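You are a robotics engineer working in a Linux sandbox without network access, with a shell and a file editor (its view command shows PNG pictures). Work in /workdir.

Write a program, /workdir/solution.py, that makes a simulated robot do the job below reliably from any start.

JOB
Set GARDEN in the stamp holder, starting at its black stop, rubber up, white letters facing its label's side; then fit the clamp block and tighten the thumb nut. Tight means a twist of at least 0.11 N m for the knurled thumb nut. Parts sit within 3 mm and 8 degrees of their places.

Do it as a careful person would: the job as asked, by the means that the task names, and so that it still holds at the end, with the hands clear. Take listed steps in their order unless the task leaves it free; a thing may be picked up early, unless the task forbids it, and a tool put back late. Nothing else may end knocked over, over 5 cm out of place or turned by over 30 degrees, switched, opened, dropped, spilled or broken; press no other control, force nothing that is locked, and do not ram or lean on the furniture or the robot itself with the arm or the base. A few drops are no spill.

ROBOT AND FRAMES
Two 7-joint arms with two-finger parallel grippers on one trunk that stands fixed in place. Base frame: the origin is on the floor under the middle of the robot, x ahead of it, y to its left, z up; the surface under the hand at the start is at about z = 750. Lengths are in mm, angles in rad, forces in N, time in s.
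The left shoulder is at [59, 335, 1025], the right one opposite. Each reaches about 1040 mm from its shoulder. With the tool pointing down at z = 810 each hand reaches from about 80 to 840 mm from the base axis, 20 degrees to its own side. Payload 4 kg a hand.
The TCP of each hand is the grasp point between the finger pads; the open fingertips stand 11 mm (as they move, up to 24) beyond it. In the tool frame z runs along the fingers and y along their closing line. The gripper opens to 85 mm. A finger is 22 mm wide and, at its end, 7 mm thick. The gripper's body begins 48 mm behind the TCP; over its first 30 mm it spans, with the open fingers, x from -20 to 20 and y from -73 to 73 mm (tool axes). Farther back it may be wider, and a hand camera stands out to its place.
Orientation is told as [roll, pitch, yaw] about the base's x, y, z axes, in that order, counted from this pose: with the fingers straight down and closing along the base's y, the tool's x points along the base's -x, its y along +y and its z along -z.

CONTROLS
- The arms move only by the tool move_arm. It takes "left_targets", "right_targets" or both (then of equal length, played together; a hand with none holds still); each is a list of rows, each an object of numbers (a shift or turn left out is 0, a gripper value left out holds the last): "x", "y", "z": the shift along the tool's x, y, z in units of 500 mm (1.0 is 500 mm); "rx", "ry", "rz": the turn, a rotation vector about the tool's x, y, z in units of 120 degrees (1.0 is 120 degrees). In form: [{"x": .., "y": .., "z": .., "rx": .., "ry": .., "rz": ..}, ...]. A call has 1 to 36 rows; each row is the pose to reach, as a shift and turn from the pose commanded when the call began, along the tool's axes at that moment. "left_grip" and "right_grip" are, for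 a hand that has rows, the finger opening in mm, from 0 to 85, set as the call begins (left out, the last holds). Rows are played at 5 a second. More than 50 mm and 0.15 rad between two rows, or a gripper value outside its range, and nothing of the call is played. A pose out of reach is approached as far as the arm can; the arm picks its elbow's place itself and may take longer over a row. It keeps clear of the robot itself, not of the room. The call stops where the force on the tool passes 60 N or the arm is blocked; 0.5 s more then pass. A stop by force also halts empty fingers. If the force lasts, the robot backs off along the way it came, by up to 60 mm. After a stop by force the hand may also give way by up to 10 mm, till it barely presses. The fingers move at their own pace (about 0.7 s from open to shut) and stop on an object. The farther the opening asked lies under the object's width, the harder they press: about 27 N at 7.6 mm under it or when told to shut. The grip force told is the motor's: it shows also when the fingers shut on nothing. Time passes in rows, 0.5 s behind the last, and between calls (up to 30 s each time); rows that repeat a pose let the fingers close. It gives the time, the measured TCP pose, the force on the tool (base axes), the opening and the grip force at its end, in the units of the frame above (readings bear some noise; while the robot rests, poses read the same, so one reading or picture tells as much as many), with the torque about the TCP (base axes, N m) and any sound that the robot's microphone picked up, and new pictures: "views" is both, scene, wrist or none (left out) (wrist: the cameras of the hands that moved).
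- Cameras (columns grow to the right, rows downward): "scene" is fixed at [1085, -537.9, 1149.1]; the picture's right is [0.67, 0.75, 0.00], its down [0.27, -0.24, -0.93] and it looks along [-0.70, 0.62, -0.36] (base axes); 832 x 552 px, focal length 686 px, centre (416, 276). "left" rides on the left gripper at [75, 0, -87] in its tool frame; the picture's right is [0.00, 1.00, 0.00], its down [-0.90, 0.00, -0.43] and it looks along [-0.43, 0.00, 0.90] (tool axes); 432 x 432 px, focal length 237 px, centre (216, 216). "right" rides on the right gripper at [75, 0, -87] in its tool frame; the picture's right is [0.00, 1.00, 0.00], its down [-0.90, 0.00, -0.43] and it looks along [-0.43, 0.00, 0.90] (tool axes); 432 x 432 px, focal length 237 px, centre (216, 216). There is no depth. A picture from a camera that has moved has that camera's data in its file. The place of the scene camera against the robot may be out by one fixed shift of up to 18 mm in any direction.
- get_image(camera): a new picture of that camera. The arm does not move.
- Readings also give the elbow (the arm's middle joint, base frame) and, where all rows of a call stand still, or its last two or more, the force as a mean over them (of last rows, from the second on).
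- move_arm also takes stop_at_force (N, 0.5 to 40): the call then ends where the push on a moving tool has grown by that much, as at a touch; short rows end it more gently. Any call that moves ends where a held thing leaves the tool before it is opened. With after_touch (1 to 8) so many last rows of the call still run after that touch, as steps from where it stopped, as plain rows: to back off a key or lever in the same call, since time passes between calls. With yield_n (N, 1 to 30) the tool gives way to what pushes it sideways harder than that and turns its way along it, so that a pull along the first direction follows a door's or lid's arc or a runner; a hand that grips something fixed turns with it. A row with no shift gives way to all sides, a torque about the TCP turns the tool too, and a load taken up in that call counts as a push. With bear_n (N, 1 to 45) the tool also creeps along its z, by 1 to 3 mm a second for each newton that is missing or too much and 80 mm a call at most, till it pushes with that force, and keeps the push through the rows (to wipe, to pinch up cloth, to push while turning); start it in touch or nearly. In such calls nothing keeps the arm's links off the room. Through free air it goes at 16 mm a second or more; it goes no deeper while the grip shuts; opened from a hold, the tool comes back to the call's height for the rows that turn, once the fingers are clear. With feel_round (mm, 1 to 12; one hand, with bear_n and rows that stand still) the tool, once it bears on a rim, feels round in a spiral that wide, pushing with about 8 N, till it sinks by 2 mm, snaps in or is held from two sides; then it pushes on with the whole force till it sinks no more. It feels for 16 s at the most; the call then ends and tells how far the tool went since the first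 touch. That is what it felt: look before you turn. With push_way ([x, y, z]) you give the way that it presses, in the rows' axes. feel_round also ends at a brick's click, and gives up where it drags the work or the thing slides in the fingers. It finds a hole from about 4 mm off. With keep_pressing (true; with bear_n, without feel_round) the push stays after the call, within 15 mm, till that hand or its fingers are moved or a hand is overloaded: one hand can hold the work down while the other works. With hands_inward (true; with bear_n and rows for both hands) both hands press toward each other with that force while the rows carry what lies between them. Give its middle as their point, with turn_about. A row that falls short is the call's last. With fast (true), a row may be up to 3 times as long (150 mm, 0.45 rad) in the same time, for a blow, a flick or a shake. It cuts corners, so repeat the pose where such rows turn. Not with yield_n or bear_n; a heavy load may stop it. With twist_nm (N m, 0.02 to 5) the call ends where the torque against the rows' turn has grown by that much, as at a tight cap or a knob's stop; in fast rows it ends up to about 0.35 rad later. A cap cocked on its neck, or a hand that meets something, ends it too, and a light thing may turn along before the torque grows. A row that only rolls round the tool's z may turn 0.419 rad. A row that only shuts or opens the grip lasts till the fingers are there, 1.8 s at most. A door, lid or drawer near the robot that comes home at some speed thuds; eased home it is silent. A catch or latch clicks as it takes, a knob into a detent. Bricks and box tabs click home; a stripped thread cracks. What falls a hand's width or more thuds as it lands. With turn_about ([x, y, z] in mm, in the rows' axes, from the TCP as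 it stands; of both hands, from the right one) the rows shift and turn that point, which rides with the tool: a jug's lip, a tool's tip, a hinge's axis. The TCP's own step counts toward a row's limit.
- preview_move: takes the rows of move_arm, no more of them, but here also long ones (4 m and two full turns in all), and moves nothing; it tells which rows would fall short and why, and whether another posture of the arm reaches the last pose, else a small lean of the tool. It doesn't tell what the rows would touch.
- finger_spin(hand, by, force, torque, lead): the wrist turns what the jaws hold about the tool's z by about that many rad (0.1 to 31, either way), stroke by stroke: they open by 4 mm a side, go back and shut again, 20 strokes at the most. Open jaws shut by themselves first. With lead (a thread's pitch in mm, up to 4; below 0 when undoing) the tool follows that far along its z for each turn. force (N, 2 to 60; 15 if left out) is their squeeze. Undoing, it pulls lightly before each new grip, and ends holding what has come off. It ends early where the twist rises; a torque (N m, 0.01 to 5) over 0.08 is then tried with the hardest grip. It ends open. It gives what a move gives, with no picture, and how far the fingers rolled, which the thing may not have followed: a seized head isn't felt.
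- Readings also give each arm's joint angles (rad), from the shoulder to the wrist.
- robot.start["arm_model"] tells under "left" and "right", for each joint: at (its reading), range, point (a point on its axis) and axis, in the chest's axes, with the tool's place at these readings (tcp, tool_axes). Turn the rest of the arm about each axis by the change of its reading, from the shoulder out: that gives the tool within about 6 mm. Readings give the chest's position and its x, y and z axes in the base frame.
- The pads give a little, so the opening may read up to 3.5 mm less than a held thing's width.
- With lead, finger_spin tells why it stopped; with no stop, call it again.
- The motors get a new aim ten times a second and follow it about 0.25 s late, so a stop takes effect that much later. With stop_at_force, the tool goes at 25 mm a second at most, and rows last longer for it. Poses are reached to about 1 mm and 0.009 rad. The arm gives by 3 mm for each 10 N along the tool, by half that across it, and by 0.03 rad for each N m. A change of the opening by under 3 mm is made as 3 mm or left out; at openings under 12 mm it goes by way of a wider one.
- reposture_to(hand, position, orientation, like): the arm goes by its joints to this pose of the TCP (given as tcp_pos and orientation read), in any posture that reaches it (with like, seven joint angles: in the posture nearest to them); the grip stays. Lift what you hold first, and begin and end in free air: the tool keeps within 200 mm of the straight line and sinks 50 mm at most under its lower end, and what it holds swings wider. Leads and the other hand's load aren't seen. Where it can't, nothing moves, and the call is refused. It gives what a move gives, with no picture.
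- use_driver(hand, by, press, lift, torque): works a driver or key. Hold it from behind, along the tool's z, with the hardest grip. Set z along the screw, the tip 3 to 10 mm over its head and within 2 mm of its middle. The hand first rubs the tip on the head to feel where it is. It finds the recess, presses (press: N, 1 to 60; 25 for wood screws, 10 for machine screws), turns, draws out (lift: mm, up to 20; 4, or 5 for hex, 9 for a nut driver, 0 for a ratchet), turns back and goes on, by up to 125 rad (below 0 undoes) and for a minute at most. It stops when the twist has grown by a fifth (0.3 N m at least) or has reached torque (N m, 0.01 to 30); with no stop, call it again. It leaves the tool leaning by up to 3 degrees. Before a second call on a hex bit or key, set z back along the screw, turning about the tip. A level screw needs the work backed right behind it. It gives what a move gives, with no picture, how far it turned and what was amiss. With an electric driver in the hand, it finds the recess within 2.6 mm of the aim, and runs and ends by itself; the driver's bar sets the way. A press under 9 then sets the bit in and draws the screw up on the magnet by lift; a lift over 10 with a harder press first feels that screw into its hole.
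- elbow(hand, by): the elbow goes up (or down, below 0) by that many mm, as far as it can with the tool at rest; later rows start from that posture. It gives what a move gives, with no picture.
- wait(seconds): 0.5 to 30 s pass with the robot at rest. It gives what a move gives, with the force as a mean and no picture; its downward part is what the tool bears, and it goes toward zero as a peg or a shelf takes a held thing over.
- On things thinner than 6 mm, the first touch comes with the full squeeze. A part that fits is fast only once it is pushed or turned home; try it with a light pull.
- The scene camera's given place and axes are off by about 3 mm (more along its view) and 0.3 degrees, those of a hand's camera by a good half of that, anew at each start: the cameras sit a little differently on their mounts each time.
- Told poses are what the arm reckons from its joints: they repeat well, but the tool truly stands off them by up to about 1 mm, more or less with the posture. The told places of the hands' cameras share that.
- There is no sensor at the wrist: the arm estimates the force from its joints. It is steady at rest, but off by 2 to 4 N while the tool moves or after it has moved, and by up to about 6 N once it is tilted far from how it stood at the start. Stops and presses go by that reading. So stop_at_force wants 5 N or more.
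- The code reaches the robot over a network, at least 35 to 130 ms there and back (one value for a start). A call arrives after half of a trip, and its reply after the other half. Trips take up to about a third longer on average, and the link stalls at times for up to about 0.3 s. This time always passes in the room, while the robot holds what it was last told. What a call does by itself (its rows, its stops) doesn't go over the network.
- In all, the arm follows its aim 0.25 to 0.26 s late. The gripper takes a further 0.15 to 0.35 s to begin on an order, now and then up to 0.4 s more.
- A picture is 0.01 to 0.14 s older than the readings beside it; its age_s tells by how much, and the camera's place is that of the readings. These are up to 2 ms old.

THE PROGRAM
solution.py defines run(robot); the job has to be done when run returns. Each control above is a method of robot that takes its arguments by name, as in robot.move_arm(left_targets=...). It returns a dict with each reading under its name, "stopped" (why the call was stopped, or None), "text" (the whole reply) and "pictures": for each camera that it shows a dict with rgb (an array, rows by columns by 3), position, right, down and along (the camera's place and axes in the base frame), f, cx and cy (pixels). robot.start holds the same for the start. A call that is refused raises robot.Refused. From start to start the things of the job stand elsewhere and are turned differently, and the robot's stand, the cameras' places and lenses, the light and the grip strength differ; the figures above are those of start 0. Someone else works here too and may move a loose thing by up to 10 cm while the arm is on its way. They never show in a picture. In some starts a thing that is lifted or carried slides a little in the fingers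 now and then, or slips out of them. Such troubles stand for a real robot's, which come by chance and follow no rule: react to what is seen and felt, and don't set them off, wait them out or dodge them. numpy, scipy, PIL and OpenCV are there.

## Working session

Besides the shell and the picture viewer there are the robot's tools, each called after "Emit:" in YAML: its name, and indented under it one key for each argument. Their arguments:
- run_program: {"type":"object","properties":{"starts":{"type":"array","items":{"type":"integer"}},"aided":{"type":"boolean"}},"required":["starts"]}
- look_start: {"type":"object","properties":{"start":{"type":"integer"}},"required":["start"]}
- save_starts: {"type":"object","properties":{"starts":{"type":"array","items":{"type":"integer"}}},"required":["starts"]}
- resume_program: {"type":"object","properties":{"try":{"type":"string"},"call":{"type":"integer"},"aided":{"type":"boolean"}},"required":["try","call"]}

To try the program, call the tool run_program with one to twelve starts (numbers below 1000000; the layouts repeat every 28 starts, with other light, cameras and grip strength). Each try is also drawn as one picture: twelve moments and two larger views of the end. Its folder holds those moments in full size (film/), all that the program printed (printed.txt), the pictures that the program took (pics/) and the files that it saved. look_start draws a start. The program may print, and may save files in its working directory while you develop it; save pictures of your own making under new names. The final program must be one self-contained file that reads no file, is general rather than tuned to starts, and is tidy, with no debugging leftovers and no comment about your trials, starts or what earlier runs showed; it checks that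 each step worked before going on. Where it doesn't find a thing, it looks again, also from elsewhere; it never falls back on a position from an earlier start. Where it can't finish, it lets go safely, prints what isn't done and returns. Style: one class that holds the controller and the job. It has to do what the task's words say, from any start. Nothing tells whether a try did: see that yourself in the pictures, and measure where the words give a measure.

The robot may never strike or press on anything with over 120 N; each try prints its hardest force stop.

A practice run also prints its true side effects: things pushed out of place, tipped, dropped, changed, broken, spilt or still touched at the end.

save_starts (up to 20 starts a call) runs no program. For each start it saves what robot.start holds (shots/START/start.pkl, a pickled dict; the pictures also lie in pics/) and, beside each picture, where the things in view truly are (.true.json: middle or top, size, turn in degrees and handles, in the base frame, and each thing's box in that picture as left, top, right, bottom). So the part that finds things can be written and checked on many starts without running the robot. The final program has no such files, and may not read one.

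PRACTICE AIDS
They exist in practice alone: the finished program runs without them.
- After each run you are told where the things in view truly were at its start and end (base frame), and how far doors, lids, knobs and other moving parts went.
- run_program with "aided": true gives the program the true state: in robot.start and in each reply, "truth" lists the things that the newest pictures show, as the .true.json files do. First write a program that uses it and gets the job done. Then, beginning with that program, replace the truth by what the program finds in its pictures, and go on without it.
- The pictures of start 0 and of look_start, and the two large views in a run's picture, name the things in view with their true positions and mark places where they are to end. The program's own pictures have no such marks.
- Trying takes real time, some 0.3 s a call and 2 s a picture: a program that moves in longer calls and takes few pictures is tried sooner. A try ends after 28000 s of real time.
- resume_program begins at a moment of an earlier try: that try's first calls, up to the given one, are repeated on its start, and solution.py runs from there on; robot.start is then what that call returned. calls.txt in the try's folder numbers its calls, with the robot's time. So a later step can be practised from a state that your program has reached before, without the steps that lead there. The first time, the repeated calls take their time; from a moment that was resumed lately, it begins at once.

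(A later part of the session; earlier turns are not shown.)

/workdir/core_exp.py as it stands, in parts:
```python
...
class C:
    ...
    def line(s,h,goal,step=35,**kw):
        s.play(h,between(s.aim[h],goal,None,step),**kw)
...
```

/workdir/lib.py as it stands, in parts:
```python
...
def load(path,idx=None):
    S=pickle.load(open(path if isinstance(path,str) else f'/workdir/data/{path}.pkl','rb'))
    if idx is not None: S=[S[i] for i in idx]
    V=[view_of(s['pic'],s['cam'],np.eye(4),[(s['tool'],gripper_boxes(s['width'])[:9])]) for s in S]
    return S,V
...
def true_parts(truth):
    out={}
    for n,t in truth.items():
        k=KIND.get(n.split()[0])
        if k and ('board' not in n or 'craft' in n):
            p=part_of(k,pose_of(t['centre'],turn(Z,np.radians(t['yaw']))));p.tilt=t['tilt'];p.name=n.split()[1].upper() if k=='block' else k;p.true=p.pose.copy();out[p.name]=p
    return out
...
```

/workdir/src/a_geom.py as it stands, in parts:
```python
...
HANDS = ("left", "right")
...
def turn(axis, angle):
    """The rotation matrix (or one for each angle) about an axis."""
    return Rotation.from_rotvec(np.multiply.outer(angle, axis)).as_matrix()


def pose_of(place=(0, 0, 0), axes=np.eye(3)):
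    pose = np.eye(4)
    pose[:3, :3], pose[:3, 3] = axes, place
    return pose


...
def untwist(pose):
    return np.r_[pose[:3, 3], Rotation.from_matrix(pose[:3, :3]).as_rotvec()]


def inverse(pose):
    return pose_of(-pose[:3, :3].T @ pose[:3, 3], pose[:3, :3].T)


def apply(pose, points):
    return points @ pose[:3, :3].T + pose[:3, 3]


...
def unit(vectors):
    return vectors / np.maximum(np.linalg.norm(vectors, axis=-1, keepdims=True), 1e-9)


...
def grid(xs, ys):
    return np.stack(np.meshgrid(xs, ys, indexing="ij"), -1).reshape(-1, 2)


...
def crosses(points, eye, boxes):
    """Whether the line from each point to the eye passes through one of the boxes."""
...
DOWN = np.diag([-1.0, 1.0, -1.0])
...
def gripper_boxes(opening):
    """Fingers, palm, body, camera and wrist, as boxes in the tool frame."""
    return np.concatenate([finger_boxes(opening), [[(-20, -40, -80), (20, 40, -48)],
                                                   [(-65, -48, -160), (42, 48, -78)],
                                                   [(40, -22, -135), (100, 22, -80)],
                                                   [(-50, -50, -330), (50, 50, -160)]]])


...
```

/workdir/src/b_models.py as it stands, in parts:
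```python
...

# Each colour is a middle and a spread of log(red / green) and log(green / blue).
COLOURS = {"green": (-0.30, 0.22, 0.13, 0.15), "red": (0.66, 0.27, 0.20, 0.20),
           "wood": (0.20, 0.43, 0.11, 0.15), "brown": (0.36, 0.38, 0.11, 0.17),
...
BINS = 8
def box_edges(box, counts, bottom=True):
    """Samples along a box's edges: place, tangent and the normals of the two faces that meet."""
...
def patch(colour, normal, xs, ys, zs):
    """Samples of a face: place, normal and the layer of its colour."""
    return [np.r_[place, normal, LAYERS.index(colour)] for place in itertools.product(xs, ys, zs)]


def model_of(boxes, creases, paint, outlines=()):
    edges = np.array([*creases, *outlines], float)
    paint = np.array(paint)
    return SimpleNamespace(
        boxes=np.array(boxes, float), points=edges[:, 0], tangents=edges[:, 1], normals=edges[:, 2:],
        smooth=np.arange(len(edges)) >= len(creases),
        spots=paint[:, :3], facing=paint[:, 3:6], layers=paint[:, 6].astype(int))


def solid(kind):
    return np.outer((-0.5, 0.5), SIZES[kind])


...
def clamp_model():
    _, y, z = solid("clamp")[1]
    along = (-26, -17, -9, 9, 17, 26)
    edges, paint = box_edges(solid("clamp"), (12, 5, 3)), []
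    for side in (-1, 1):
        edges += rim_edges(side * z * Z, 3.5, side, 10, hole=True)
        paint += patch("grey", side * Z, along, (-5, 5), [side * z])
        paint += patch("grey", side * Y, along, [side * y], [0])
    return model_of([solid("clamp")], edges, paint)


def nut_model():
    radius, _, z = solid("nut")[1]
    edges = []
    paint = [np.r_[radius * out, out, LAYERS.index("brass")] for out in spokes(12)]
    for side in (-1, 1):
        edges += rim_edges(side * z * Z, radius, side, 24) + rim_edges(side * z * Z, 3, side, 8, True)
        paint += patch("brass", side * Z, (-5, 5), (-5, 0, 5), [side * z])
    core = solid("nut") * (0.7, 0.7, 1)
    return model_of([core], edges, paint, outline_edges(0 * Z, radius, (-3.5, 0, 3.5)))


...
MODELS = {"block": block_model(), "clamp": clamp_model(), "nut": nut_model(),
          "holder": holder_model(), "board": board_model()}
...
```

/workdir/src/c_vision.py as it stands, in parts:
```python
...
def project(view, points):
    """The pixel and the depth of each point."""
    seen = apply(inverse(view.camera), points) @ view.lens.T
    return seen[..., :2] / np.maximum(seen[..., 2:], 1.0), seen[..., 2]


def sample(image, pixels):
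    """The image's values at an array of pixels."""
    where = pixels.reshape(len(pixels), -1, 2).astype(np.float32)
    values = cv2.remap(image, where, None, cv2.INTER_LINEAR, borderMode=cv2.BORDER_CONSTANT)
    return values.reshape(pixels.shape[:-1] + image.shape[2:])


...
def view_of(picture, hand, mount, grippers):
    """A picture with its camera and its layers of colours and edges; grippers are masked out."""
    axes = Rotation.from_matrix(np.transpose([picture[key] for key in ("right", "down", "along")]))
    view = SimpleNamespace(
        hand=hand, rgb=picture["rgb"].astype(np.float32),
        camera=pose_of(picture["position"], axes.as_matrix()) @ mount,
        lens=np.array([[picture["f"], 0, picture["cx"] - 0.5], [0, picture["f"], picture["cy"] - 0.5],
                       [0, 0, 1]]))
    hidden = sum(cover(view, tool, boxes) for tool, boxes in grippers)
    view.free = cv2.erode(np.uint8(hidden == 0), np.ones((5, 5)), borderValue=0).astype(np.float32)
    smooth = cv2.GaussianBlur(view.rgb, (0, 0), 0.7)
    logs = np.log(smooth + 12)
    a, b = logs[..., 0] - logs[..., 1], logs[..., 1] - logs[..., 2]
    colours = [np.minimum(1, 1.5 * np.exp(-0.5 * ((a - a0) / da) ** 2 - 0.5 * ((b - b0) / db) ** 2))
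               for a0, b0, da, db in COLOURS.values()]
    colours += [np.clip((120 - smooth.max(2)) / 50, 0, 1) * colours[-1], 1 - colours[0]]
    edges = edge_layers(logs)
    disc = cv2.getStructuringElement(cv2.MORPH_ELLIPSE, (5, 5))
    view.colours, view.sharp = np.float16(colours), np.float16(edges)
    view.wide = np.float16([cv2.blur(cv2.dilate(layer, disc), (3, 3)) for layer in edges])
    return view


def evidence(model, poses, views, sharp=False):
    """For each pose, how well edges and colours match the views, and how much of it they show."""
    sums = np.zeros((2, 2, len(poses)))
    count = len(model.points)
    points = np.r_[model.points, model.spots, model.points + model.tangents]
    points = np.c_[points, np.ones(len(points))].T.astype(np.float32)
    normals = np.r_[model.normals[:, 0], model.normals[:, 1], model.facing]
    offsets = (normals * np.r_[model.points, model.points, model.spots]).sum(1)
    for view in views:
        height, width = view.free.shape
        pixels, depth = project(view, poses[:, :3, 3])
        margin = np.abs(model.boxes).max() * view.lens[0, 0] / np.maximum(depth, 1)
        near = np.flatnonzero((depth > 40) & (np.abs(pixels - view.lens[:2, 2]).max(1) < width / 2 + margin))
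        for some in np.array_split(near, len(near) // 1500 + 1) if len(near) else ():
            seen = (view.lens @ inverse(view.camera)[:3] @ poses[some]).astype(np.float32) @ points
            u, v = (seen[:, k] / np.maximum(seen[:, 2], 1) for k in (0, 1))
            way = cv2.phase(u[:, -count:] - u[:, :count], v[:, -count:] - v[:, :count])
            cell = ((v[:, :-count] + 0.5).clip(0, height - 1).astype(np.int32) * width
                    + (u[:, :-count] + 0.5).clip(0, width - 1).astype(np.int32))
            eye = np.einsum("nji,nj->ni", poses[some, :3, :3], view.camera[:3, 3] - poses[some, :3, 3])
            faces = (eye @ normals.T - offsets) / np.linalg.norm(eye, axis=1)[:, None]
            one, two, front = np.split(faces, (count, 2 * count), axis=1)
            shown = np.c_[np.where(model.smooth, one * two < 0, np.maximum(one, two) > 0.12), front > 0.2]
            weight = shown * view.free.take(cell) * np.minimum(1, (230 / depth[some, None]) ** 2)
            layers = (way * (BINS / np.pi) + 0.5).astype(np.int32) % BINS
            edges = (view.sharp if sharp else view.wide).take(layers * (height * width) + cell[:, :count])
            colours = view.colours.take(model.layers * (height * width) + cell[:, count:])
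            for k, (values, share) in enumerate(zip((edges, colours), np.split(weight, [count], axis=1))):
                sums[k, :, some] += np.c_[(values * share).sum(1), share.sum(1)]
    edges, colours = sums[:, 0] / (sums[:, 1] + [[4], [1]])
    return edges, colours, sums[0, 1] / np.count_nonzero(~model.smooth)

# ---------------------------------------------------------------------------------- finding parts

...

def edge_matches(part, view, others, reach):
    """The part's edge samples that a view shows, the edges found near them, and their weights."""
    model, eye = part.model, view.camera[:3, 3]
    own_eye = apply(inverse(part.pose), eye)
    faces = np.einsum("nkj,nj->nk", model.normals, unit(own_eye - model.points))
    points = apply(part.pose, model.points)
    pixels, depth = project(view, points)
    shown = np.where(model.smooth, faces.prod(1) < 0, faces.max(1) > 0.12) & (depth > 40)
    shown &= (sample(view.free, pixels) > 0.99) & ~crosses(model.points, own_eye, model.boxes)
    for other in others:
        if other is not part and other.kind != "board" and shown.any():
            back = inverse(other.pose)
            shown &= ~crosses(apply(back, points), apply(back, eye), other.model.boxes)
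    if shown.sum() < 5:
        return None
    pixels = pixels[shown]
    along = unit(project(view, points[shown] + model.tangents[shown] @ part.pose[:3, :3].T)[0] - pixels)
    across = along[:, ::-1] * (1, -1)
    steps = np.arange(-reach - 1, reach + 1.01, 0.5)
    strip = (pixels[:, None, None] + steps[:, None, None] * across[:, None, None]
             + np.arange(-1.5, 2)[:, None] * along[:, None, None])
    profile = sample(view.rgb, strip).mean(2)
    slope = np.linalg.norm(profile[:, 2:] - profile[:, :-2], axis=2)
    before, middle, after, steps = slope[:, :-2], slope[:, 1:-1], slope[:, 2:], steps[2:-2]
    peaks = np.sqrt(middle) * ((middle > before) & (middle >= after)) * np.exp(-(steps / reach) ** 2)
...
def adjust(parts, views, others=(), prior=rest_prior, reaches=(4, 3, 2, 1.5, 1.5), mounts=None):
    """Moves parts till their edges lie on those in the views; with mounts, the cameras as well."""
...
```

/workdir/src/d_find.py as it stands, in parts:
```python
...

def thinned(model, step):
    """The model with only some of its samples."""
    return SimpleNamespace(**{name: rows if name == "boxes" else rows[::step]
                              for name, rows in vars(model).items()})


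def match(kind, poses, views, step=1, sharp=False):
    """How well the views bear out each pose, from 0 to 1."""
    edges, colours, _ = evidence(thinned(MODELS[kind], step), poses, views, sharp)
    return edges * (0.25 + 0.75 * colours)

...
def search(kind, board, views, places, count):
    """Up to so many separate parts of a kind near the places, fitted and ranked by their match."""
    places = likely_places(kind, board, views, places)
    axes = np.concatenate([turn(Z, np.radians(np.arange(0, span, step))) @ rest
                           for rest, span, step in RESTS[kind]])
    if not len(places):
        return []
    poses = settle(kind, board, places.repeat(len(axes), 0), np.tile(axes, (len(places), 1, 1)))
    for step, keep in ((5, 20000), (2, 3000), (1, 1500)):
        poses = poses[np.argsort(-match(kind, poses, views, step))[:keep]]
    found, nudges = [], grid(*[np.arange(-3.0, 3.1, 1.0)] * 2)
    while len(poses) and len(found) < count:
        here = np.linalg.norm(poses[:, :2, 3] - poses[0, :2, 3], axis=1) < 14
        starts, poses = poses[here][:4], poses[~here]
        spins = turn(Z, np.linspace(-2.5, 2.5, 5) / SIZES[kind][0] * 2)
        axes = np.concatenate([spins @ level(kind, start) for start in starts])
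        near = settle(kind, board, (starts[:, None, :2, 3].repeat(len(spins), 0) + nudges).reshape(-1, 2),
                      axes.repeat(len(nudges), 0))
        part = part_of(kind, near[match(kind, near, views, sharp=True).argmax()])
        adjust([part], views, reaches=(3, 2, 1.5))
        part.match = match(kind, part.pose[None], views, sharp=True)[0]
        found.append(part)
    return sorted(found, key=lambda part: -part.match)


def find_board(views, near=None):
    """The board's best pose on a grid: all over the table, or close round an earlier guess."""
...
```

View /workdir/v/a.png

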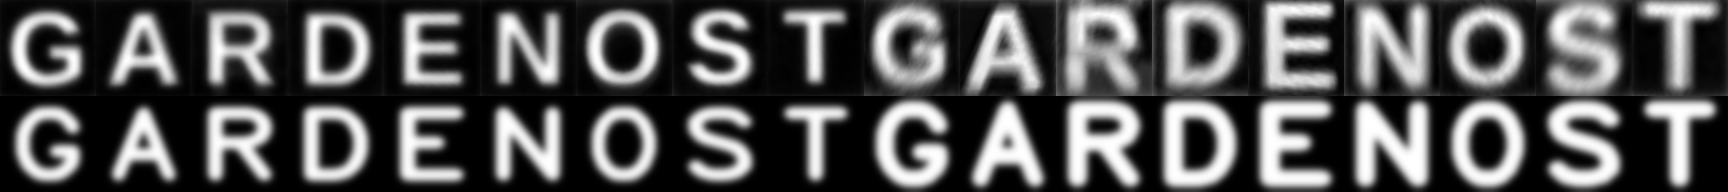

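```bash
cd /workdir && cat > t9.py <<'E'
from lib import *
im=pickle.load(open('faces.pkl','rb'))
L='GARDENOST';G={}
for l in L:
    o=im['top',l][::-1,:,0];c=o[33:111,33:111];bg=np.median(o[24:120,24:120]);lo=np.percentile(c,4)
    g=cv2.resize(np.float32(np.clip(((bg-c)/(bg-lo)-.5)*3+.5,0,1)),(13,13),interpolation=cv2.INTER_AREA)
    G[l]=[''.join(' .+#'[int(round(v*3))] for v in r) for r in g]
out=[]
for grp in ('GARDE','NOST'):
    out.append('\n'.join('|'+'|'.join(G[l][r] for l in grp)+'|' for r in range(13)))
print('\n'.join(out));open('/tmp/font.txt','w').write('\n'.join(out))
E
python t9.py
python - <<'E'
font=open('/tmp/font.txt').read()
p='/workdir/src/b_models.py';s=open(p).read()
s=s.replace('''    edges = np.array([*creases, *outlines], float)
    paint = np.array(paint)
    return SimpleNamespace(
        boxes=np.array(boxes, float), points=edges[:, 0], tangents=edges[:, 1], normals=edges[:, 2:],
        smooth=np.arange(len(edges)) >= len(creases),
        spots=paint[:, :3], facing=paint[:, 3:6], layers=paint[:, 6].astype(int))
''','''    """A part's boxes and samples; these are shuffled, so that the first few stand for all."""
    shuffle = np.random.default_rng(0).permutation
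    order, paint = shuffle(len(creases) + len(outlines)), shuffle(np.array(paint))
    edges = np.array([*creases, *outlines], float)[order]
    return SimpleNamespace(
        boxes=np.array(boxes, float), points=edges[:, 0], tangents=edges[:, 1], normals=edges[:, 2:],
        smooth=order >= len(creases), spots=paint[:, :3], facing=paint[:, 3:6],
        layers=paint[:, 6].astype(int))
''')
s=s.replace('''    edges, paint = box_edges(solid("clamp"), (12, 5, 3)), []''','''    edges, paint = box_edges(solid("clamp"), (10, 6, 3)), []''')
s=s.replace('''        paint += patch("grey", side * Y, along''','''        paint += patch("dark", side * Z, (-1, 1), (-1, 1), [side * z])
        paint += patch("grey", side * Y, along''')
s=s.replace('''        paint += patch("brass", side * Z, (-5, 5), (-5, 0, 5), [side * z])
''','''        paint += patch("brass", side * Z, (-6, 6), (-5, 0, 5), [side * z])
        paint += patch("dark", side * Z, (-0.7, 0.7), [0], [side * z])
''')
s+='''

# The letters of the set as they stand on the rubber, one character to a square mm.
LETTERS = "GARDENOST"
TYPEFACE = """
'''+font+'''
"""
# The eight turns that leave a block's outline as it is.
TURNS = [pose_of(axes=turn(X, flip) @ turn(Z, spin)) for flip in (0, np.pi) for spin in np.arange(4) * np.pi / 2]


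def block_faces():
    """The rubber and the label of a block: points, normal and the brightness for each letter."""
    rows = [line.split("|")[1:-1] for line in TYPEFACE.strip().splitlines()]
    glyphs = [np.float32([[" .+#".index(mark) / 3 for mark in row] for row in glyph])
              for band in (rows[:13], rows[13:]) for glyph in zip(*band)]
    x, _, z = solid("block")[1]
    top = grid(np.arange(-7.5, 7.6, 0.75), np.arange(-7.5, 7.6, 0.75)).reshape(21, 21, 2)
    side = grid(np.arange(-7.5, 7.6, 0.75), np.arange(-12.0, 11.3, 0.75)).reshape(21, 32, 2)
    rubber = [1 - 0.6 * sample(glyph, top + 6) for glyph in glyphs]
    label = [np.where(side[..., 1] > -5.3, 0.27 + 1.4 * sample(glyph, (side - (0, 3.6)) / (1.15, -1.15) + 6), 1)
             for glyph in glyphs]
    faces = []
    for points, normal, shades in ((np.insert(top, 2, z, 2), Z, rubber), (np.insert(side, 1, -x, 2), -Y, label)):
        shades = np.array([cv2.GaussianBlur(np.float32(shade), (0, 0), 0.9).ravel() for shade in shades])
        faces.append((points, normal, shades / shades.mean(1, keepdims=True) - 1))
    return faces
'''
open(p,'w').write(s)
p='/workdir/src/c_vision.py';s=open(p).read()
s=s.replace('''    smooth = cv2.GaussianBlur(view.rgb, (0, 0), 0.7)
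''','''    red, green, blue = view.rgb.transpose(2, 0, 1)
    mat = view.rgb[(green > 1.2 * red) & (green > 1.1 * blue) & (green > 45)]
    if len(mat) > 2000:
        view.rgb *= np.float32(MAT / np.median(mat, 0))
    smooth = cv2.GaussianBlur(view.rgb, (0, 0), 0.7)
''').replace('''np.clip((120 - smooth.max(2)) / 50, 0, 1) * colours[-1], 1''','''np.clip((115 - smooth.max(2)) / 45, 0, 1) * (1 - colours[0]), 1''')
s=s.replace('''    """For each pose, how well edges and colours match the views, and how much of it they show."""
    sums = np.zeros((2, 2, len(poses)))
    count = len(model.points)
''','''    """For each pose, how well edges and colours match the views, and how much of it they show.

    Edges are summed by the way they run, so that long ones cannot make up for the others.
    """
    count = len(model.points)
    ways = np.where(np.abs(model.tangents).max(1) > 0.99, np.abs(model.tangents).argmax(1), 2)
    groups = np.eye(4, dtype=np.float32)[np.r_[ways, np.full(len(model.spots), 3)]]
    found, shown = np.zeros((2, len(poses), 4))
''')
i=s.index('            shown = np.c_[np.where(model.smooth, one');j=s.index('# ---------------------------------------------------------------------------------- finding')
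s=s[:i]+'''            weight = np.c_[np.where(model.smooth, one * two < 0, np.maximum(one, two) > 0.12), front > 0.2]
            weight = weight * view.free.take(cell) * np.float32(np.minimum(1, (230 / depth[some, None]) ** 2))
            layers = (way * (BINS / np.pi) + 0.5).astype(np.int32) % BINS
            edges = (view.sharp if sharp else view.wide).take(layers * (height * width) + cell[:, :count])
            colours = view.colours.take(model.layers * (height * width) + cell[:, count:])
            found[some] += (np.c_[edges, colours] * weight) @ groups
            shown[some] += weight @ groups
    overall = found[:, :3].sum(1) / (shown[:, :3].sum(1) + 3)
    weakest = ((found[:, :3] + 3 * overall[:, None]) / (shown[:, :3] + 3)).min(1)
    return (overall + weakest) / 2, found[:, 3] / (shown[:, 3] + 1), shown[:, :3].sum(1)


'''+s[j:]
open(p,'w').write(s)
p='/workdir/src/b_models.py';s=open(p).read()
s=s.replace('''# Each colour is a middle and a spread of log(red / green) and log(green / blue).
''','''# Pictures are balanced so that the board's mat has this RGB value. Each colour is then a middle
# and a spread of log(red / green) and log(green / blue).
MAT = np.array([78.0, 111.0, 86.0])
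''')
open(p,'w').write(s)
p='/workdir/src/d_find.py';s=open(p).read()
s=s.replace('''def thinned(model, step):
    """The model with only some of its samples."""
    return SimpleNamespace(**{name: rows if name == "boxes" else rows[::step]
                              for name, rows in vars(model).items()})


def match(kind, poses, views, step=1, sharp=False):
    """How well the views bear out each pose, from 0 to 1."""
    edges, colours, _ = evidence(thinned(MODELS[kind], step), poses, views, sharp)
''','''def match(kind, poses, views, samples=None, sharp=False):
    """How well the views bear out each pose, from 0 to 1; fewer samples give a quick guess."""
    model = SimpleNamespace(**{name: rows[:samples] for name, rows in vars(MODELS[kind]).items()})
    edges, colours, _ = evidence(model, poses, views, sharp)
''').replace('''    for step, keep in ((5, 20000), (2, 3000), (1, 1500)):
        poses = poses[np.argsort(-match(kind, poses, views, step))[:keep]]''','''    for samples, keep in ((16, 30000), (45, 3000), (None, 1500)):
        poses = poses[np.argsort(-match(kind, poses, views, samples))[:keep]]''')
s+='''

FACES = block_faces()


def read_block(part, view, others):
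    """A view's votes for each of a block's eight turns and each letter."""
    votes, eye = np.zeros((len(TURNS), len(LETTERS))), view.camera[:3, 3]
    for (k, spin), (points, normal, shades) in itertools.product(enumerate(TURNS), FACES):
        pose = part.pose @ spin
        points = apply(pose, points)
        ray = eye - points.mean((0, 1))
        facing = unit(ray) @ pose[:3, :3] @ normal
        pixels, depth = project(view, points)
        if facing < 0.25 or depth.min() < 40 or sample(view.free, pixels).min() < 1:
            continue
        probes = points[::5, ::5].reshape(-1, 3)
        if any(crosses(apply(inverse(other.pose), probes), apply(inverse(other.pose), eye), other.model.boxes).any()
               for other in others if other is not part):
            continue
        rgb = sample(view.rgb, pixels).reshape(-1, 3) + 4
        shade = rgb[:, 0] / rgb[:, 0].mean() - 1
        overlap, power = shades @ shade, (shades ** 2).sum(1)
        gain = np.clip(overlap / power, 0.5, 1.3)
        score = (2 * gain * overlap - gain ** 2 * power) / max(power.mean() / 2, shade @ shade)
        weight = min(1.0, facing * (200 / depth.mean()) ** 2) ** 2
        votes[k] += weight * score
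        if normal[2]:
            redness = np.clip(np.log(rgb[:, 0].mean() / rgb[:, 1].mean()) * 5 - 2.2, -1, 1)
            votes[np.arange(len(TURNS)) // 4 == k // 4] += weight * redness / 4
    return votes
'''
open(p,'w').write(s)
E
cat > t7.py <<'E'
from lib import *
from scipy.optimize import linear_sum_assignment as lsa
for s in map(int,sys.argv[1:]):
    S,V=load(s,range(10));T=true_parts(S[9]['truth']);t=time.time()
    d=pickle.load(open(f'shots/{s}/start.pkl','rb'))
    G=[(pose_of(d[h+'_tcp_pos'],Rotation.from_euler('xyz',d[h+'_orientation']).as_matrix()@DOWN),gripper_boxes(85)[:9]) for h in HANDS]
    b=find_board([view_of(p,k,np.eye(4),G) for k,p in d['pictures'].items()]);t0=time.time()-t
    e0=(b.pose-T['board'].true)[:2,3];m0=b.match;M={h:np.eye(4) for h in HANDS}
    b=find_board(V,b.pose);adjust([b],V,mounts=M,reaches=(5,4,3,2,1.5))
    print('==',s,'board',e0,round(m0,2),(b.pose-T['board'].true)[:2,3],round(b.match,2),round(t0,1),round(time.time()-t,1))
    pl=apply(b.pose,np.c_[grid(np.arange(-400,400,3.5),np.arange(-230,230,3.5)),np.zeros(229*132)])[:,:2];P=[]
    for k,n,keep in(('holder',3,1),('block',14,9),('clamp',4,1),('nut',4,1)):
        t=time.time();F=search(k,b.pose,V,pl,n);o=[];P+=F[:keep]
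        for p in F:
            q=min(T.values(),key=lambda q:np.linalg.norm((q.true-p.pose)[:3,3])+1e3*(q.kind=='board'));e=np.linalg.norm((q.true-p.pose)[:3,3]);p.q=q
            o.append(f"{q.name if e<25 else '-'}{'' if e<2.5 or e>=25 else '!%d'%e}:{p.match:.2f}")
        print('  ',k[:2],f'{time.time()-t:.1f}s',*(o[:1]+o[7:11] if k=='block' else o[:3]),end='')
        if k=='block': adjust(P+[b],V,mounts=M,reaches=(3,2,1.5))
    o=[];t=time.time()
    for p in P[1:10]:
        v=sum(read_block(p,w,P) for w in V);k,l=np.unravel_index(v.argmax(),v.shape);pose=p.pose@TURNS[k]
        ok=p.q.tilt or np.linalg.norm(untwist(inverse(p.q.true)@pose)[3:])<.1
        o.append(f"{LETTERS[l]}{'' if LETTERS[l]==p.q.name and ok else '!!WRONG'}{'_' if p.q.tilt else ''} {v.max():.1f}/{np.diff(np.sort(v.max(0)))[-1]:.2f}/{np.diff(np.sort(v[:,l]))[-1]:.2f}")
    print('\n    ',*sorted(o),f'{time.time()-t:.1f}s')
E
export OMP_NUM_THREADS=1; (python t7.py 1 6 7 8 13 15 19 > /tmp/o1 &  python t7.py 14 16 17 21 23 26 27 > /tmp/o2; wait); cat /tmp/o1 /tmp/o2
```

```text
|     ...     |      .      |   .....     |             |   .......   |
|  .+#####+   |    .###     | .#######+.  |  ######+.   |  ########+  |
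| .###+.+###  |    +###+    | +##++++###  | .###++###.  |  ###+++++.  |
| +#+    .+#  |    #####    | +#+     ##. | .##.   +##. |  ##.        |
|.##.         |   .##.##.   | +#+     ##. | .##     +#+ |  ##.        |
|.##          |   +#. +#+   | +##    .##. | .##     .## |  ###.....   |
|.##    .+++. |   ##. .##   | +########+  | .##     .## |  ########.  |
|.##    +#### |  .##..+##.  | +#######+   | .##     .## |  ##+.....   |
|.##.     +## |  +#######+  | +##   ##+   | .##     +#+ |  ##.        |
| ##+     .## | .###+++###  | +#+   .##.  | .##    .##. |  ##.        |
| .##+. ..##+ | +##     ##. | +#+    +#+  | .##+..+##+  |  ##+......  |
|  .#######+  | +#.     +#+ | .#+     ##. | .#######+   |  #########. |
|    .+++..   | ..       .. |  .       .  |  .++....    |  .........  |
|   .         |    .++..    |    .+++.    |  ++++++++.  |
| .##+    .#. |  .######+   |  .#######.  | +#########  |
| .###.   .#+ | .##+...###  |  +##. .+##  |  ..+###..   |
| .###+   .#+ | ##+    .##+ |  ##+    ..  |     ##+     |
| .####.  .#+ |.##.     +## |  ###.       |     ##+     |
| .#+.##  .#+ |+##      .## |  .####+.    |     ##+     |
| .#+ +#+ .#+ |+##      .##.|   .+#####.  |     ##+     |
| .#+  ##.+#+ |+##      .## |      .+###. |     ##+     |
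| .#+  .####+ |.##.     +## |        .##+ |     ##+     |
| .#+   +###+ | ##+     ##+ |  ++     ##+ |     ##+     |
| .#+   .###+ | .##+...###  |  ###...+##. |     ##+     |
| .#.    +##. |  .######+   |  .#######.  |     +#.     |
|  .      ..  |    ....     |    .+++.    |             |
== 1 board [-4.  1.] 0.86 [ 0.13 -1.41] 0.94 1.6 2.4
   ho 5.1s holder:0.55 holder!9:0.35 holder!12:0.28   bl 2.3s E:0.68 G:0.59 D:0.58 -:0.25 -:0.23   cl 2.5s clamp:0.56 -:0.33 -:0.29   nu 1.1s nut:0.59 -:0.31 E!9:0.28
     A 4.7/1.20/1.24 D 3.6/0.21/0.38 E_ 1.3/0.46/1.33 G 3.5/0.19/0.49 N 2.9/0.59/0.10 O 4.3/0.23/0.64 R 4.6/0.81/1.18 S 2.4/0.46/0.62 T 4.6/1.38/1.56 0.2s
== 6 board [-4. -2.] 0.8 [-0.62 -0.45] 0.93 1.5 2.2
   ho 4.2s holder:0.53 holder!11:0.32 holder!12:0.23   bl 2.4s E:0.70 G:0.64 S:0.58 -:0.22 -:0.20   cl 2.6s clamp:0.50 -:0.34 -:0.33   nu 1.1s nut!5:0.43 -:0.24 -:0.24
     A 4.2/1.23/1.01 D 4.3/0.26/0.53 E 3.3/0.46/0.84 N 1.2/0.15/0.25 O 3.2/0.28/0.24 O!!WRONG 1.9/0.03/0.17 R 3.8/0.60/0.96 S 3.0/0.66/0.58 T 4.5/1.82/1.44 0.2s
== 7 board [-4. -4.] 0.81 [-0.25  0.36] 0.93 1.5 2.3
   ho 5.1s holder:0.52 holder!15:0.32 -:0.25   bl 2.6s A:0.68 N:0.53 G:0.45 N!17:0.29 -:0.24   cl 2.4s clamp:0.57 -:0.41 -:0.41   nu 1.1s nut:0.57 -:0.23 -:0.22
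     A 4.7/1.29/1.43 D 2.3/0.29/0.50 E 2.7/0.57/1.10 G 3.5/0.19/0.40 G!!WRONG_ 0.0/0.00/0.00 O 4.4/0.32/0.39 R 2.8/0.17/0.28 S 3.7/0.85/0.76 T 5.2/1.95/1.69 0.2s
== 8 board [-9.  0.] 0.81 [-0.54 -0.35] 0.93 1.6 2.3
   ho 3.3s holder:0.56 holder!12:0.34 holder!11:0.31   bl 2.5s G:0.64 S:0.52 N:0.52 -:0.22 -:0.21   cl 2.9s clamp:0.48 -:0.31 -:0.28   nu 1.1s nut:0.43 -:0.32 -:0.26
     A 2.4/0.73/0.81 D 3.8/0.10/0.20 E 3.8/0.67/1.17 G 2.9/0.28/0.52 N 4.1/0.71/0.08 O!!WRONG 3.0/0.15/0.14 R 3.3/0.63/1.10 S!!WRONG 2.2/0.16/0.11 T 4.4/1.90/1.27 0.2s
== 13 board [ 4. -2.] 0.81 [-2.17 -1.27] 0.91 1.4 2.1
   ho 4.0s holder:0.45 holder!10:0.32 -:0.25   bl 2.5s E:0.61 D!4:0.52 R:0.41 -:0.27 -:0.26   cl 2.8s clamp:0.47 -:0.33 -:0.28   nu 1.1s nut:0.59 -:0.38 D!6:0.28
     A 4.4/1.04/1.32 E 4.0/0.66/1.11 G 2.3/0.11/0.38 N 4.4/0.78/0.09 O 3.7/0.19/0.28 O!!WRONG_ 0.2/0.03/0.17 R 3.4/0.30/0.39 S 2.6/0.58/0.63 T 3.7/1.09/1.00 0.2s
== 15 board [3. 0.] 0.8 [0.17 0.47] 0.94 1.5 2.3
   ho 6.0s holder:0.54 holder!12:0.30 holder!11:0.26   bl 2.7s R:0.67 N:0.63 E:0.60 -:0.29 -:0.25   cl 2.6s clamp:0.51 -:0.31 -:0.31   nu 1.2s nut:0.63 holder!24:0.23 -:0.23
     A 6.4/1.75/1.80 D 4.1/0.47/0.73 G 4.2/0.03/0.28 G!!WRONG_ 0.0/0.00/0.00 N 5.4/1.12/0.55 O 4.4/0.50/0.51 R 5.4/0.94/1.47 S 2.8/0.57/0.45 T 4.1/1.56/1.22 0.2s
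== 19 board [4. 4.] 0.81 [ 0.07 -0.24] 0.92 1.6 2.3
   ho 4.4s holder:0.61 holder!8:0.39 holder!13:0.27   bl 2.4s O:0.68 E:0.58 R:0.58 -:0.25 -:0.22   cl 2.6s clamp:0.54 -:0.33 -:0.26   nu 1.1s nut:0.59 -:0.25 D!9:0.24
     A 4.1/1.31/1.19 D_ 0.0/0.01/0.05 E 2.0/0.42/0.83 G 3.8/0.35/0.73 N 3.9/0.55/0.29 O 3.3/0.37/0.67 R 3.6/0.54/0.89 S 1.9/0.33/0.33 T 5.1/1.86/1.62 0.2s
== 14 board [ 6. -5.] 0.78 [0.37 0.2 ] 0.92 1.7 2.4
   ho 4.5s holder:0.44 holder!8:0.25 holder!18:0.22   bl 2.8s A:0.65 O:0.58 R:0.56 -:0.24 -:0.23   cl 2.3s clamp:0.61 -:0.35 -:0.32   nu 1.2s nut:0.59 holder!18:0.34 holder!20:0.30
     A 3.6/0.89/0.90 E 4.7/0.96/1.69 G 4.2/0.45/0.92 G!!WRONG_ 0.0/0.00/0.00 N 4.2/0.84/0.25 O 4.2/0.25/0.28 R 3.5/0.58/0.98 S 2.7/0.47/0.32 T 4.0/1.45/1.08 0.2s
== 16 board [0. 1.] 0.87 [-0.82  0.32] 0.95 1.5 2.2
   ho 5.0s holder:0.53 holder!13:0.31 -:0.27   bl 2.6s O:0.70 E:0.58 G:0.56 -:0.32 -:0.22   cl 2.5s clamp:0.52 -:0.33 -:0.31   nu 1.2s nut:0.63 -:0.20 -:0.19
     A 4.4/1.33/1.25 D 4.4/0.48/0.75 E 3.7/0.75/1.24 G_ 0.0/0.00/0.00 N 5.4/0.92/0.23 O 4.9/0.36/0.33 R 3.6/0.69/1.27 S 2.8/0.57/0.39 T 4.0/1.47/1.07 0.2s
== 17 board [-4. -4.] 0.79 [-1.01 -0.06] 0.93 1.6 2.3
   ho 2.8s holder:0.56 holder!11:0.34 holder!14:0.28   bl 2.8s S:0.67 R:0.59 T:0.56 -:0.35 -:0.26   cl 2.7s clamp:0.58 -:0.35 -:0.29   nu 1.0s nut:0.57 -:0.32 -:0.29
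     A 4.2/1.32/1.18 D 3.1/0.27/0.53 E 3.2/0.60/1.05 G_ 0.5/0.04/0.46 N 2.6/0.43/0.17 O 5.5/0.48/0.62 R 4.1/0.76/1.26 S 3.5/0.73/0.57 T 4.1/1.49/1.30 0.2s
== 21 board [ 7. -2.] 0.78 [0.07 0.24] 0.88 1.5 2.3
   ho 4.1s holder!2:0.40 holder!9:0.27 holder!11:0.27   bl 2.4s D!3:0.53 T:0.44 O:0.36 -:0.22 -:0.20   cl 2.5s clamp:0.44 -:0.33 -:0.30   nu 1.1s nut!2:0.58 -:0.29 -:0.28
     A 3.7/0.95/0.85 D 3.0/0.14/0.29 E 3.0/0.38/0.76 G 3.3/0.28/0.76 N 4.0/0.56/0.12 O!!WRONG 2.5/0.08/0.24 R 3.0/0.29/0.44 S 3.3/0.70/0.43 T 4.0/0.70/0.57 0.2s
== 23 board [-6. 21.] 0.82 [-0.22  1.04] 0.92 1.6 2.3
   ho 4.5s holder:0.60 holder!11:0.35 -:0.33   bl 2.5s D:0.71 G:0.65 S:0.60 -:0.31 -:0.29   cl 2.7s clamp:0.58 -:0.40 -:0.39   nu 1.2s nut:0.64 -:0.33 -:0.26
     A 3.6/1.05/0.88 E 3.6/0.65/0.97 G 4.6/0.37/0.90 G!!WRONG_ 0.0/0.00/0.07 N 4.1/0.70/0.19 O 3.8/0.28/0.27 R 4.4/0.98/1.55 S 3.7/0.75/0.58 T 4.7/1.70/1.61 0.2s
== 26 board [-4. 18.] 0.81 [-0.48 -0.16] 0.92 1.5 2.3
   ho 2.8s holder:0.58 holder!8:0.36 holder!10:0.31   bl 2.5s R:0.71 N:0.64 A:0.61 -:0.24 -:0.19   cl 2.8s clamp:0.59 -:0.33 -:0.25   nu 1.2s nut:0.64 -:0.33 -:0.27
     A 4.1/1.20/1.10 D 3.3/0.30/0.54 E 4.1/0.70/1.16 G 4.1/0.29/0.83 N 4.1/0.69/0.11 O 4.5/0.37/0.25 R 3.7/0.84/1.23 S 2.5/0.32/0.19 T 4.8/1.87/1.49 0.2s
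== 27 board [ 3. 21.] 0.82 [-0.38  1.33] 0.87 1.5 2.3
   ho 4.1s holder:0.56 holder!9:0.38 holder!13:0.25   bl 2.7s N:0.70 A:0.57 E:0.56 -:0.36 -:0.24   cl 2.6s clamp:0.57 -:0.32 -:0.30   nu 1.1s nut:0.59 holder!9:0.26 -:0.24
     A 3.8/1.08/0.88 D 4.8/0.38/0.61 E 2.6/0.59/0.95 G 3.7/0.31/0.66 N 4.8/0.87/0.12 O 4.6/0.38/0.59 R 3.9/0.77/1.21 S 2.6/0.50/0.29 T 4.1/1.57/1.42 0.2s
```

```bash
cd /workdir && python - <<'E'
p='/workdir/src/b_models.py';s=open(p).read()
i=s.index('def block_faces')
s=s[:i]+'''def standardised(rows):
    return unit(rows - rows.mean(-1, keepdims=True))


def block_faces():
    """The rubber and the label of a block: a grid of points, the normal and each letter's pattern."""
    rows = [line.split("|")[1:-1] for line in TYPEFACE.strip().splitlines()]
    glyphs = [np.float32([[" .+#".index(mark) / 3 for mark in row] for row in glyph])
              for band in (rows[:13], rows[13:]) for glyph in zip(*band)]
    x, _, z = solid("block")[1]
    flat = grid(*[np.arange(-8.5, 8.6, 0.5)] * 2).reshape(35, 35, 2)
    faces = []
    for points, normal, scale, sign in ((np.insert(flat, 2, z, 2), Z, (1, 1), -1),
                                        (np.insert(flat + (0, 3.6), 1, -x, 2), -Y, (1.15, -1.15), 1)):
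        inks = [cv2.GaussianBlur(sample(glyph, flat / scale + 6), (0, 0), 1.0) for glyph in glyphs]
        faces.append((points, normal, standardised(np.array([sign * ink[3:-3, 3:-3].ravel() for ink in inks]))))
    return faces
'''
open(p,'w').write(s)
p='/workdir/src/d_find.py';s=open(p).read()
i=s.index('def read_block')
s=s[:i]+'''def read_block(part, view, others):
    """A view's votes for each of a block's eight turns and each letter."""
    votes = np.zeros((len(TURNS), len(LETTERS)))
    for (k, spin), (points, normal, patterns) in itertools.product(enumerate(TURNS), FACES):
        pose = part.pose @ spin
        points = apply(pose, points)
        facing = unit(view.camera[:3, 3] - points.mean((0, 1))) @ pose[:3, :3] @ normal
        if facing < 0.2 or not in_sight(view, points[3::7, 3::7].reshape(-1, 3), part, others).all():
            continue
        pixels, depth = project(view, points)
        rgb = sample(view.rgb, pixels) + 4
        windows = np.lib.stride_tricks.sliding_window_view(rgb[..., 0], (29, 29)).reshape(49, -1)
        likeness = np.maximum(standardised(windows) @ patterns.T, 0).max(0)
        red, green = rgb[5:-5, 5:-5, 0], rgb[5:-5, 5:-5, 1]
        contrast = np.clip((red.std() / red.mean() - 0.16) * 10, -1, 1)
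        detail = min(1.0, facing * (200 / depth.mean()) ** 2)
        votes[k] -= detail * max(contrast, 0) * np.log(1.05 - likeness ** 2)
        mark = np.clip(np.log(red.mean() / green.mean()) * 5 - 2.2, -1, 1) if normal[2] else contrast
        votes[k] += min(1.0, 3 * detail) * mark
    return votes
'''
open(p,'w').write(s)
p='/workdir/src/c_vision.py';s=open(p).read()
s=s.replace('''def edge_matches(''','''def in_sight(view, points, part, others):
    """Which points of a part are in the picture and not hidden by a gripper or another part."""
    pixels, depth = project(view, points)
    shown = (depth > 40) & (sample(view.free, pixels) > 0.99)
    for other in others:
        if other is not part and other.kind != "board" and shown.any():
            back = inverse(other.pose)
            shown &= ~crosses(apply(back, points), apply(back, view.camera[:3, 3]), other.model.boxes)
    return shown


def edge_matches(''')
i=s.index('    model, eye = part.model, view.camera[:3, 3]');j=s.index('    along = unit(project(view, points[shown]')
s=s[:i]+'''    model, eye = part.model, apply(inverse(part.pose), view.camera[:3, 3])
    faces = np.einsum("nkj,nj->nk", model.normals, unit(eye - model.points))
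    points = apply(part.pose, model.points)
    shown = np.where(model.smooth, faces.prod(1) < 0, faces.max(1) > 0.12)
    shown &= in_sight(view, points, part, others) & ~crosses(model.points, eye, model.boxes)
    if shown.sum() < 5:
        return None
    pixels = project(view, points[shown])[0]
'''+s[j:]
open(p,'w').write(s)
s=open('t7.py').read()
s=s.replace("    print('==',s,'board',e0,round(m0,2),(b.pose-T['board'].true)[:2,3],round(b.match,2),round(t0,1),round(time.time()-t,1))","    print('==',s,end='')")
s=s.replace("        print('  ',k[:2],f'{time.time()-t:.1f}s',*(o[:1]+o[7:11] if k=='block' else o[:3]),end='')\n","")
s=s.replace("print('\\n    ',","print('',")
open('t7b.py','w').write(s)
E
export OMP_NUM_THREADS=1; (python t7b.py 1 6 7 8 13 15 19 > /tmp/o1 &  python t7b.py 14 16 17 21 23 26 27 > /tmp/o2; wait); cat /tmp/o1 /tmp/o2
```

```text
== 1 A 14.6/6.66/10.11 D 8.3/1.82/4.09 E_ 6.4/2.64/4.88 G 9.8/2.80/6.07 N 7.5/3.38/3.02 O 13.1/2.78/5.67 R 12.9/5.20/8.70 S 6.7/2.55/4.33 T 14.1/6.72/10.54 0.3s
== 6 A 10.1/4.13/5.25 D 11.5/3.02/6.04 E 9.3/3.90/6.72 G 6.7/1.33/4.00 N 8.3/3.09/4.98 O 9.4/1.40/4.08 R 8.8/3.53/5.23 S 8.4/3.03/5.86 T 10.4/3.96/6.58 0.3s
== 7 A 14.4/6.93/10.05 D 3.7/0.76/2.21 E 6.2/1.20/4.07 G 7.5/1.45/3.41 G!!WRONG_ 0.0/0.00/0.00 O 10.3/0.80/6.00 R 6.4/1.46/3.69 S 11.4/4.51/6.54 T 9.9/3.38/6.24 0.3s
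== 8 A 5.2/1.76/2.79 D 7.7/1.74/3.91 E 6.7/2.65/3.61 G 4.4/0.68/1.02 N 6.2/1.85/0.87 O 9.5/0.52/3.55 R 9.2/2.77/6.88 S 4.6/0.58/2.58 T 9.1/2.93/5.55 0.3s
== 13 A 14.8/6.65/10.49 D_ 4.5/1.28/3.97 E 11.3/4.49/8.17 G 6.2/1.58/3.99 N 10.0/4.34/3.25 O 15.1/3.40/6.55 R 9.2/3.02/4.89 S 9.0/3.40/6.15 T 13.0/5.90/8.40 0.2s
== 15 A 16.2/8.22/11.62 D 9.0/2.40/4.79 G 10.1/2.67/5.26 G!!WRONG_ 0.0/0.00/0.00 N 12.8/5.60/3.58 O 11.5/2.75/5.38 R 14.5/6.25/9.56 S 8.3/2.33/5.44 T 8.3/3.76/4.44 0.2s
== 19 A 11.4/5.24/8.19 D_ 1.0/0.14/1.03 E 4.1/1.51/1.99 G 8.9/2.33/4.59 N 11.2/3.77/5.75 O 11.7/2.10/6.14 R 8.1/2.30/4.30 S 4.9/0.70/3.05 T 12.5/5.56/8.21 0.3s
== 14 A 6.2/3.30/3.47 E 13.5/5.53/10.52 G 8.2/2.63/3.95 G!!WRONG_ 0.0/0.00/0.00 N 11.1/4.41/3.64 O 15.0/3.03/5.44 R 11.8/5.13/8.20 S 11.3/3.83/7.18 T 8.3/3.99/4.52 0.2s
== 16 A 10.7/3.09/6.02 D 10.6/3.44/6.15 E 6.8/3.60/5.62 G_ 0.0/0.00/0.00 N 11.5/4.07/4.52 O 14.2/3.58/6.19 R 7.0/2.97/4.61 S 4.7/0.44/3.05 T 9.3/4.92/6.06 0.3s
== 17 A 9.5/4.46/6.74 D 10.7/2.72/6.28 E 7.7/3.55/6.26 G_ 1.7/0.14/0.54 N 6.6/2.76/3.25 O 19.5/4.54/6.29 R 9.8/4.55/6.54 S 11.3/4.26/6.09 T 9.2/4.56/6.10 0.2s
== 21 A 9.1/4.14/5.35 D 9.4/2.86/5.07 E 7.3/3.04/4.85 G 5.8/0.78/3.40 N 6.4/1.44/2.07 O!!WRONG 10.9/1.69/5.34 R 5.8/1.76/2.42 S 4.4/0.44/1.93 T 11.2/4.80/7.88 0.2s
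== 23 A 5.7/2.88/3.05 E 5.9/2.74/4.02 G 14.0/3.37/9.24 G!!WRONG_ 0.0/0.00/1.00 N 9.1/3.58/1.92 O 15.4/3.55/6.11 R 12.1/5.33/8.99 S 11.6/4.65/5.60 T 12.6/5.93/8.68 0.2s
== 26 A 10.1/4.61/7.29 D 10.5/2.78/6.21 E 10.5/3.93/6.70 G 12.6/2.86/6.14 N 10.3/3.79/3.51 O 17.4/3.88/5.77 R 9.8/4.34/7.23 S 7.1/2.12/5.11 T 12.3/5.70/8.02 0.3s
== 27 A 7.9/3.93/4.16 D 13.5/3.78/6.78 E 5.8/2.16/3.73 G 9.1/2.32/4.77 N 10.9/4.34/2.00 O 13.6/3.40/5.95 R 7.5/3.33/4.06 S 5.8/1.34/2.55 T 9.2/4.53/6.16 0.2s
```

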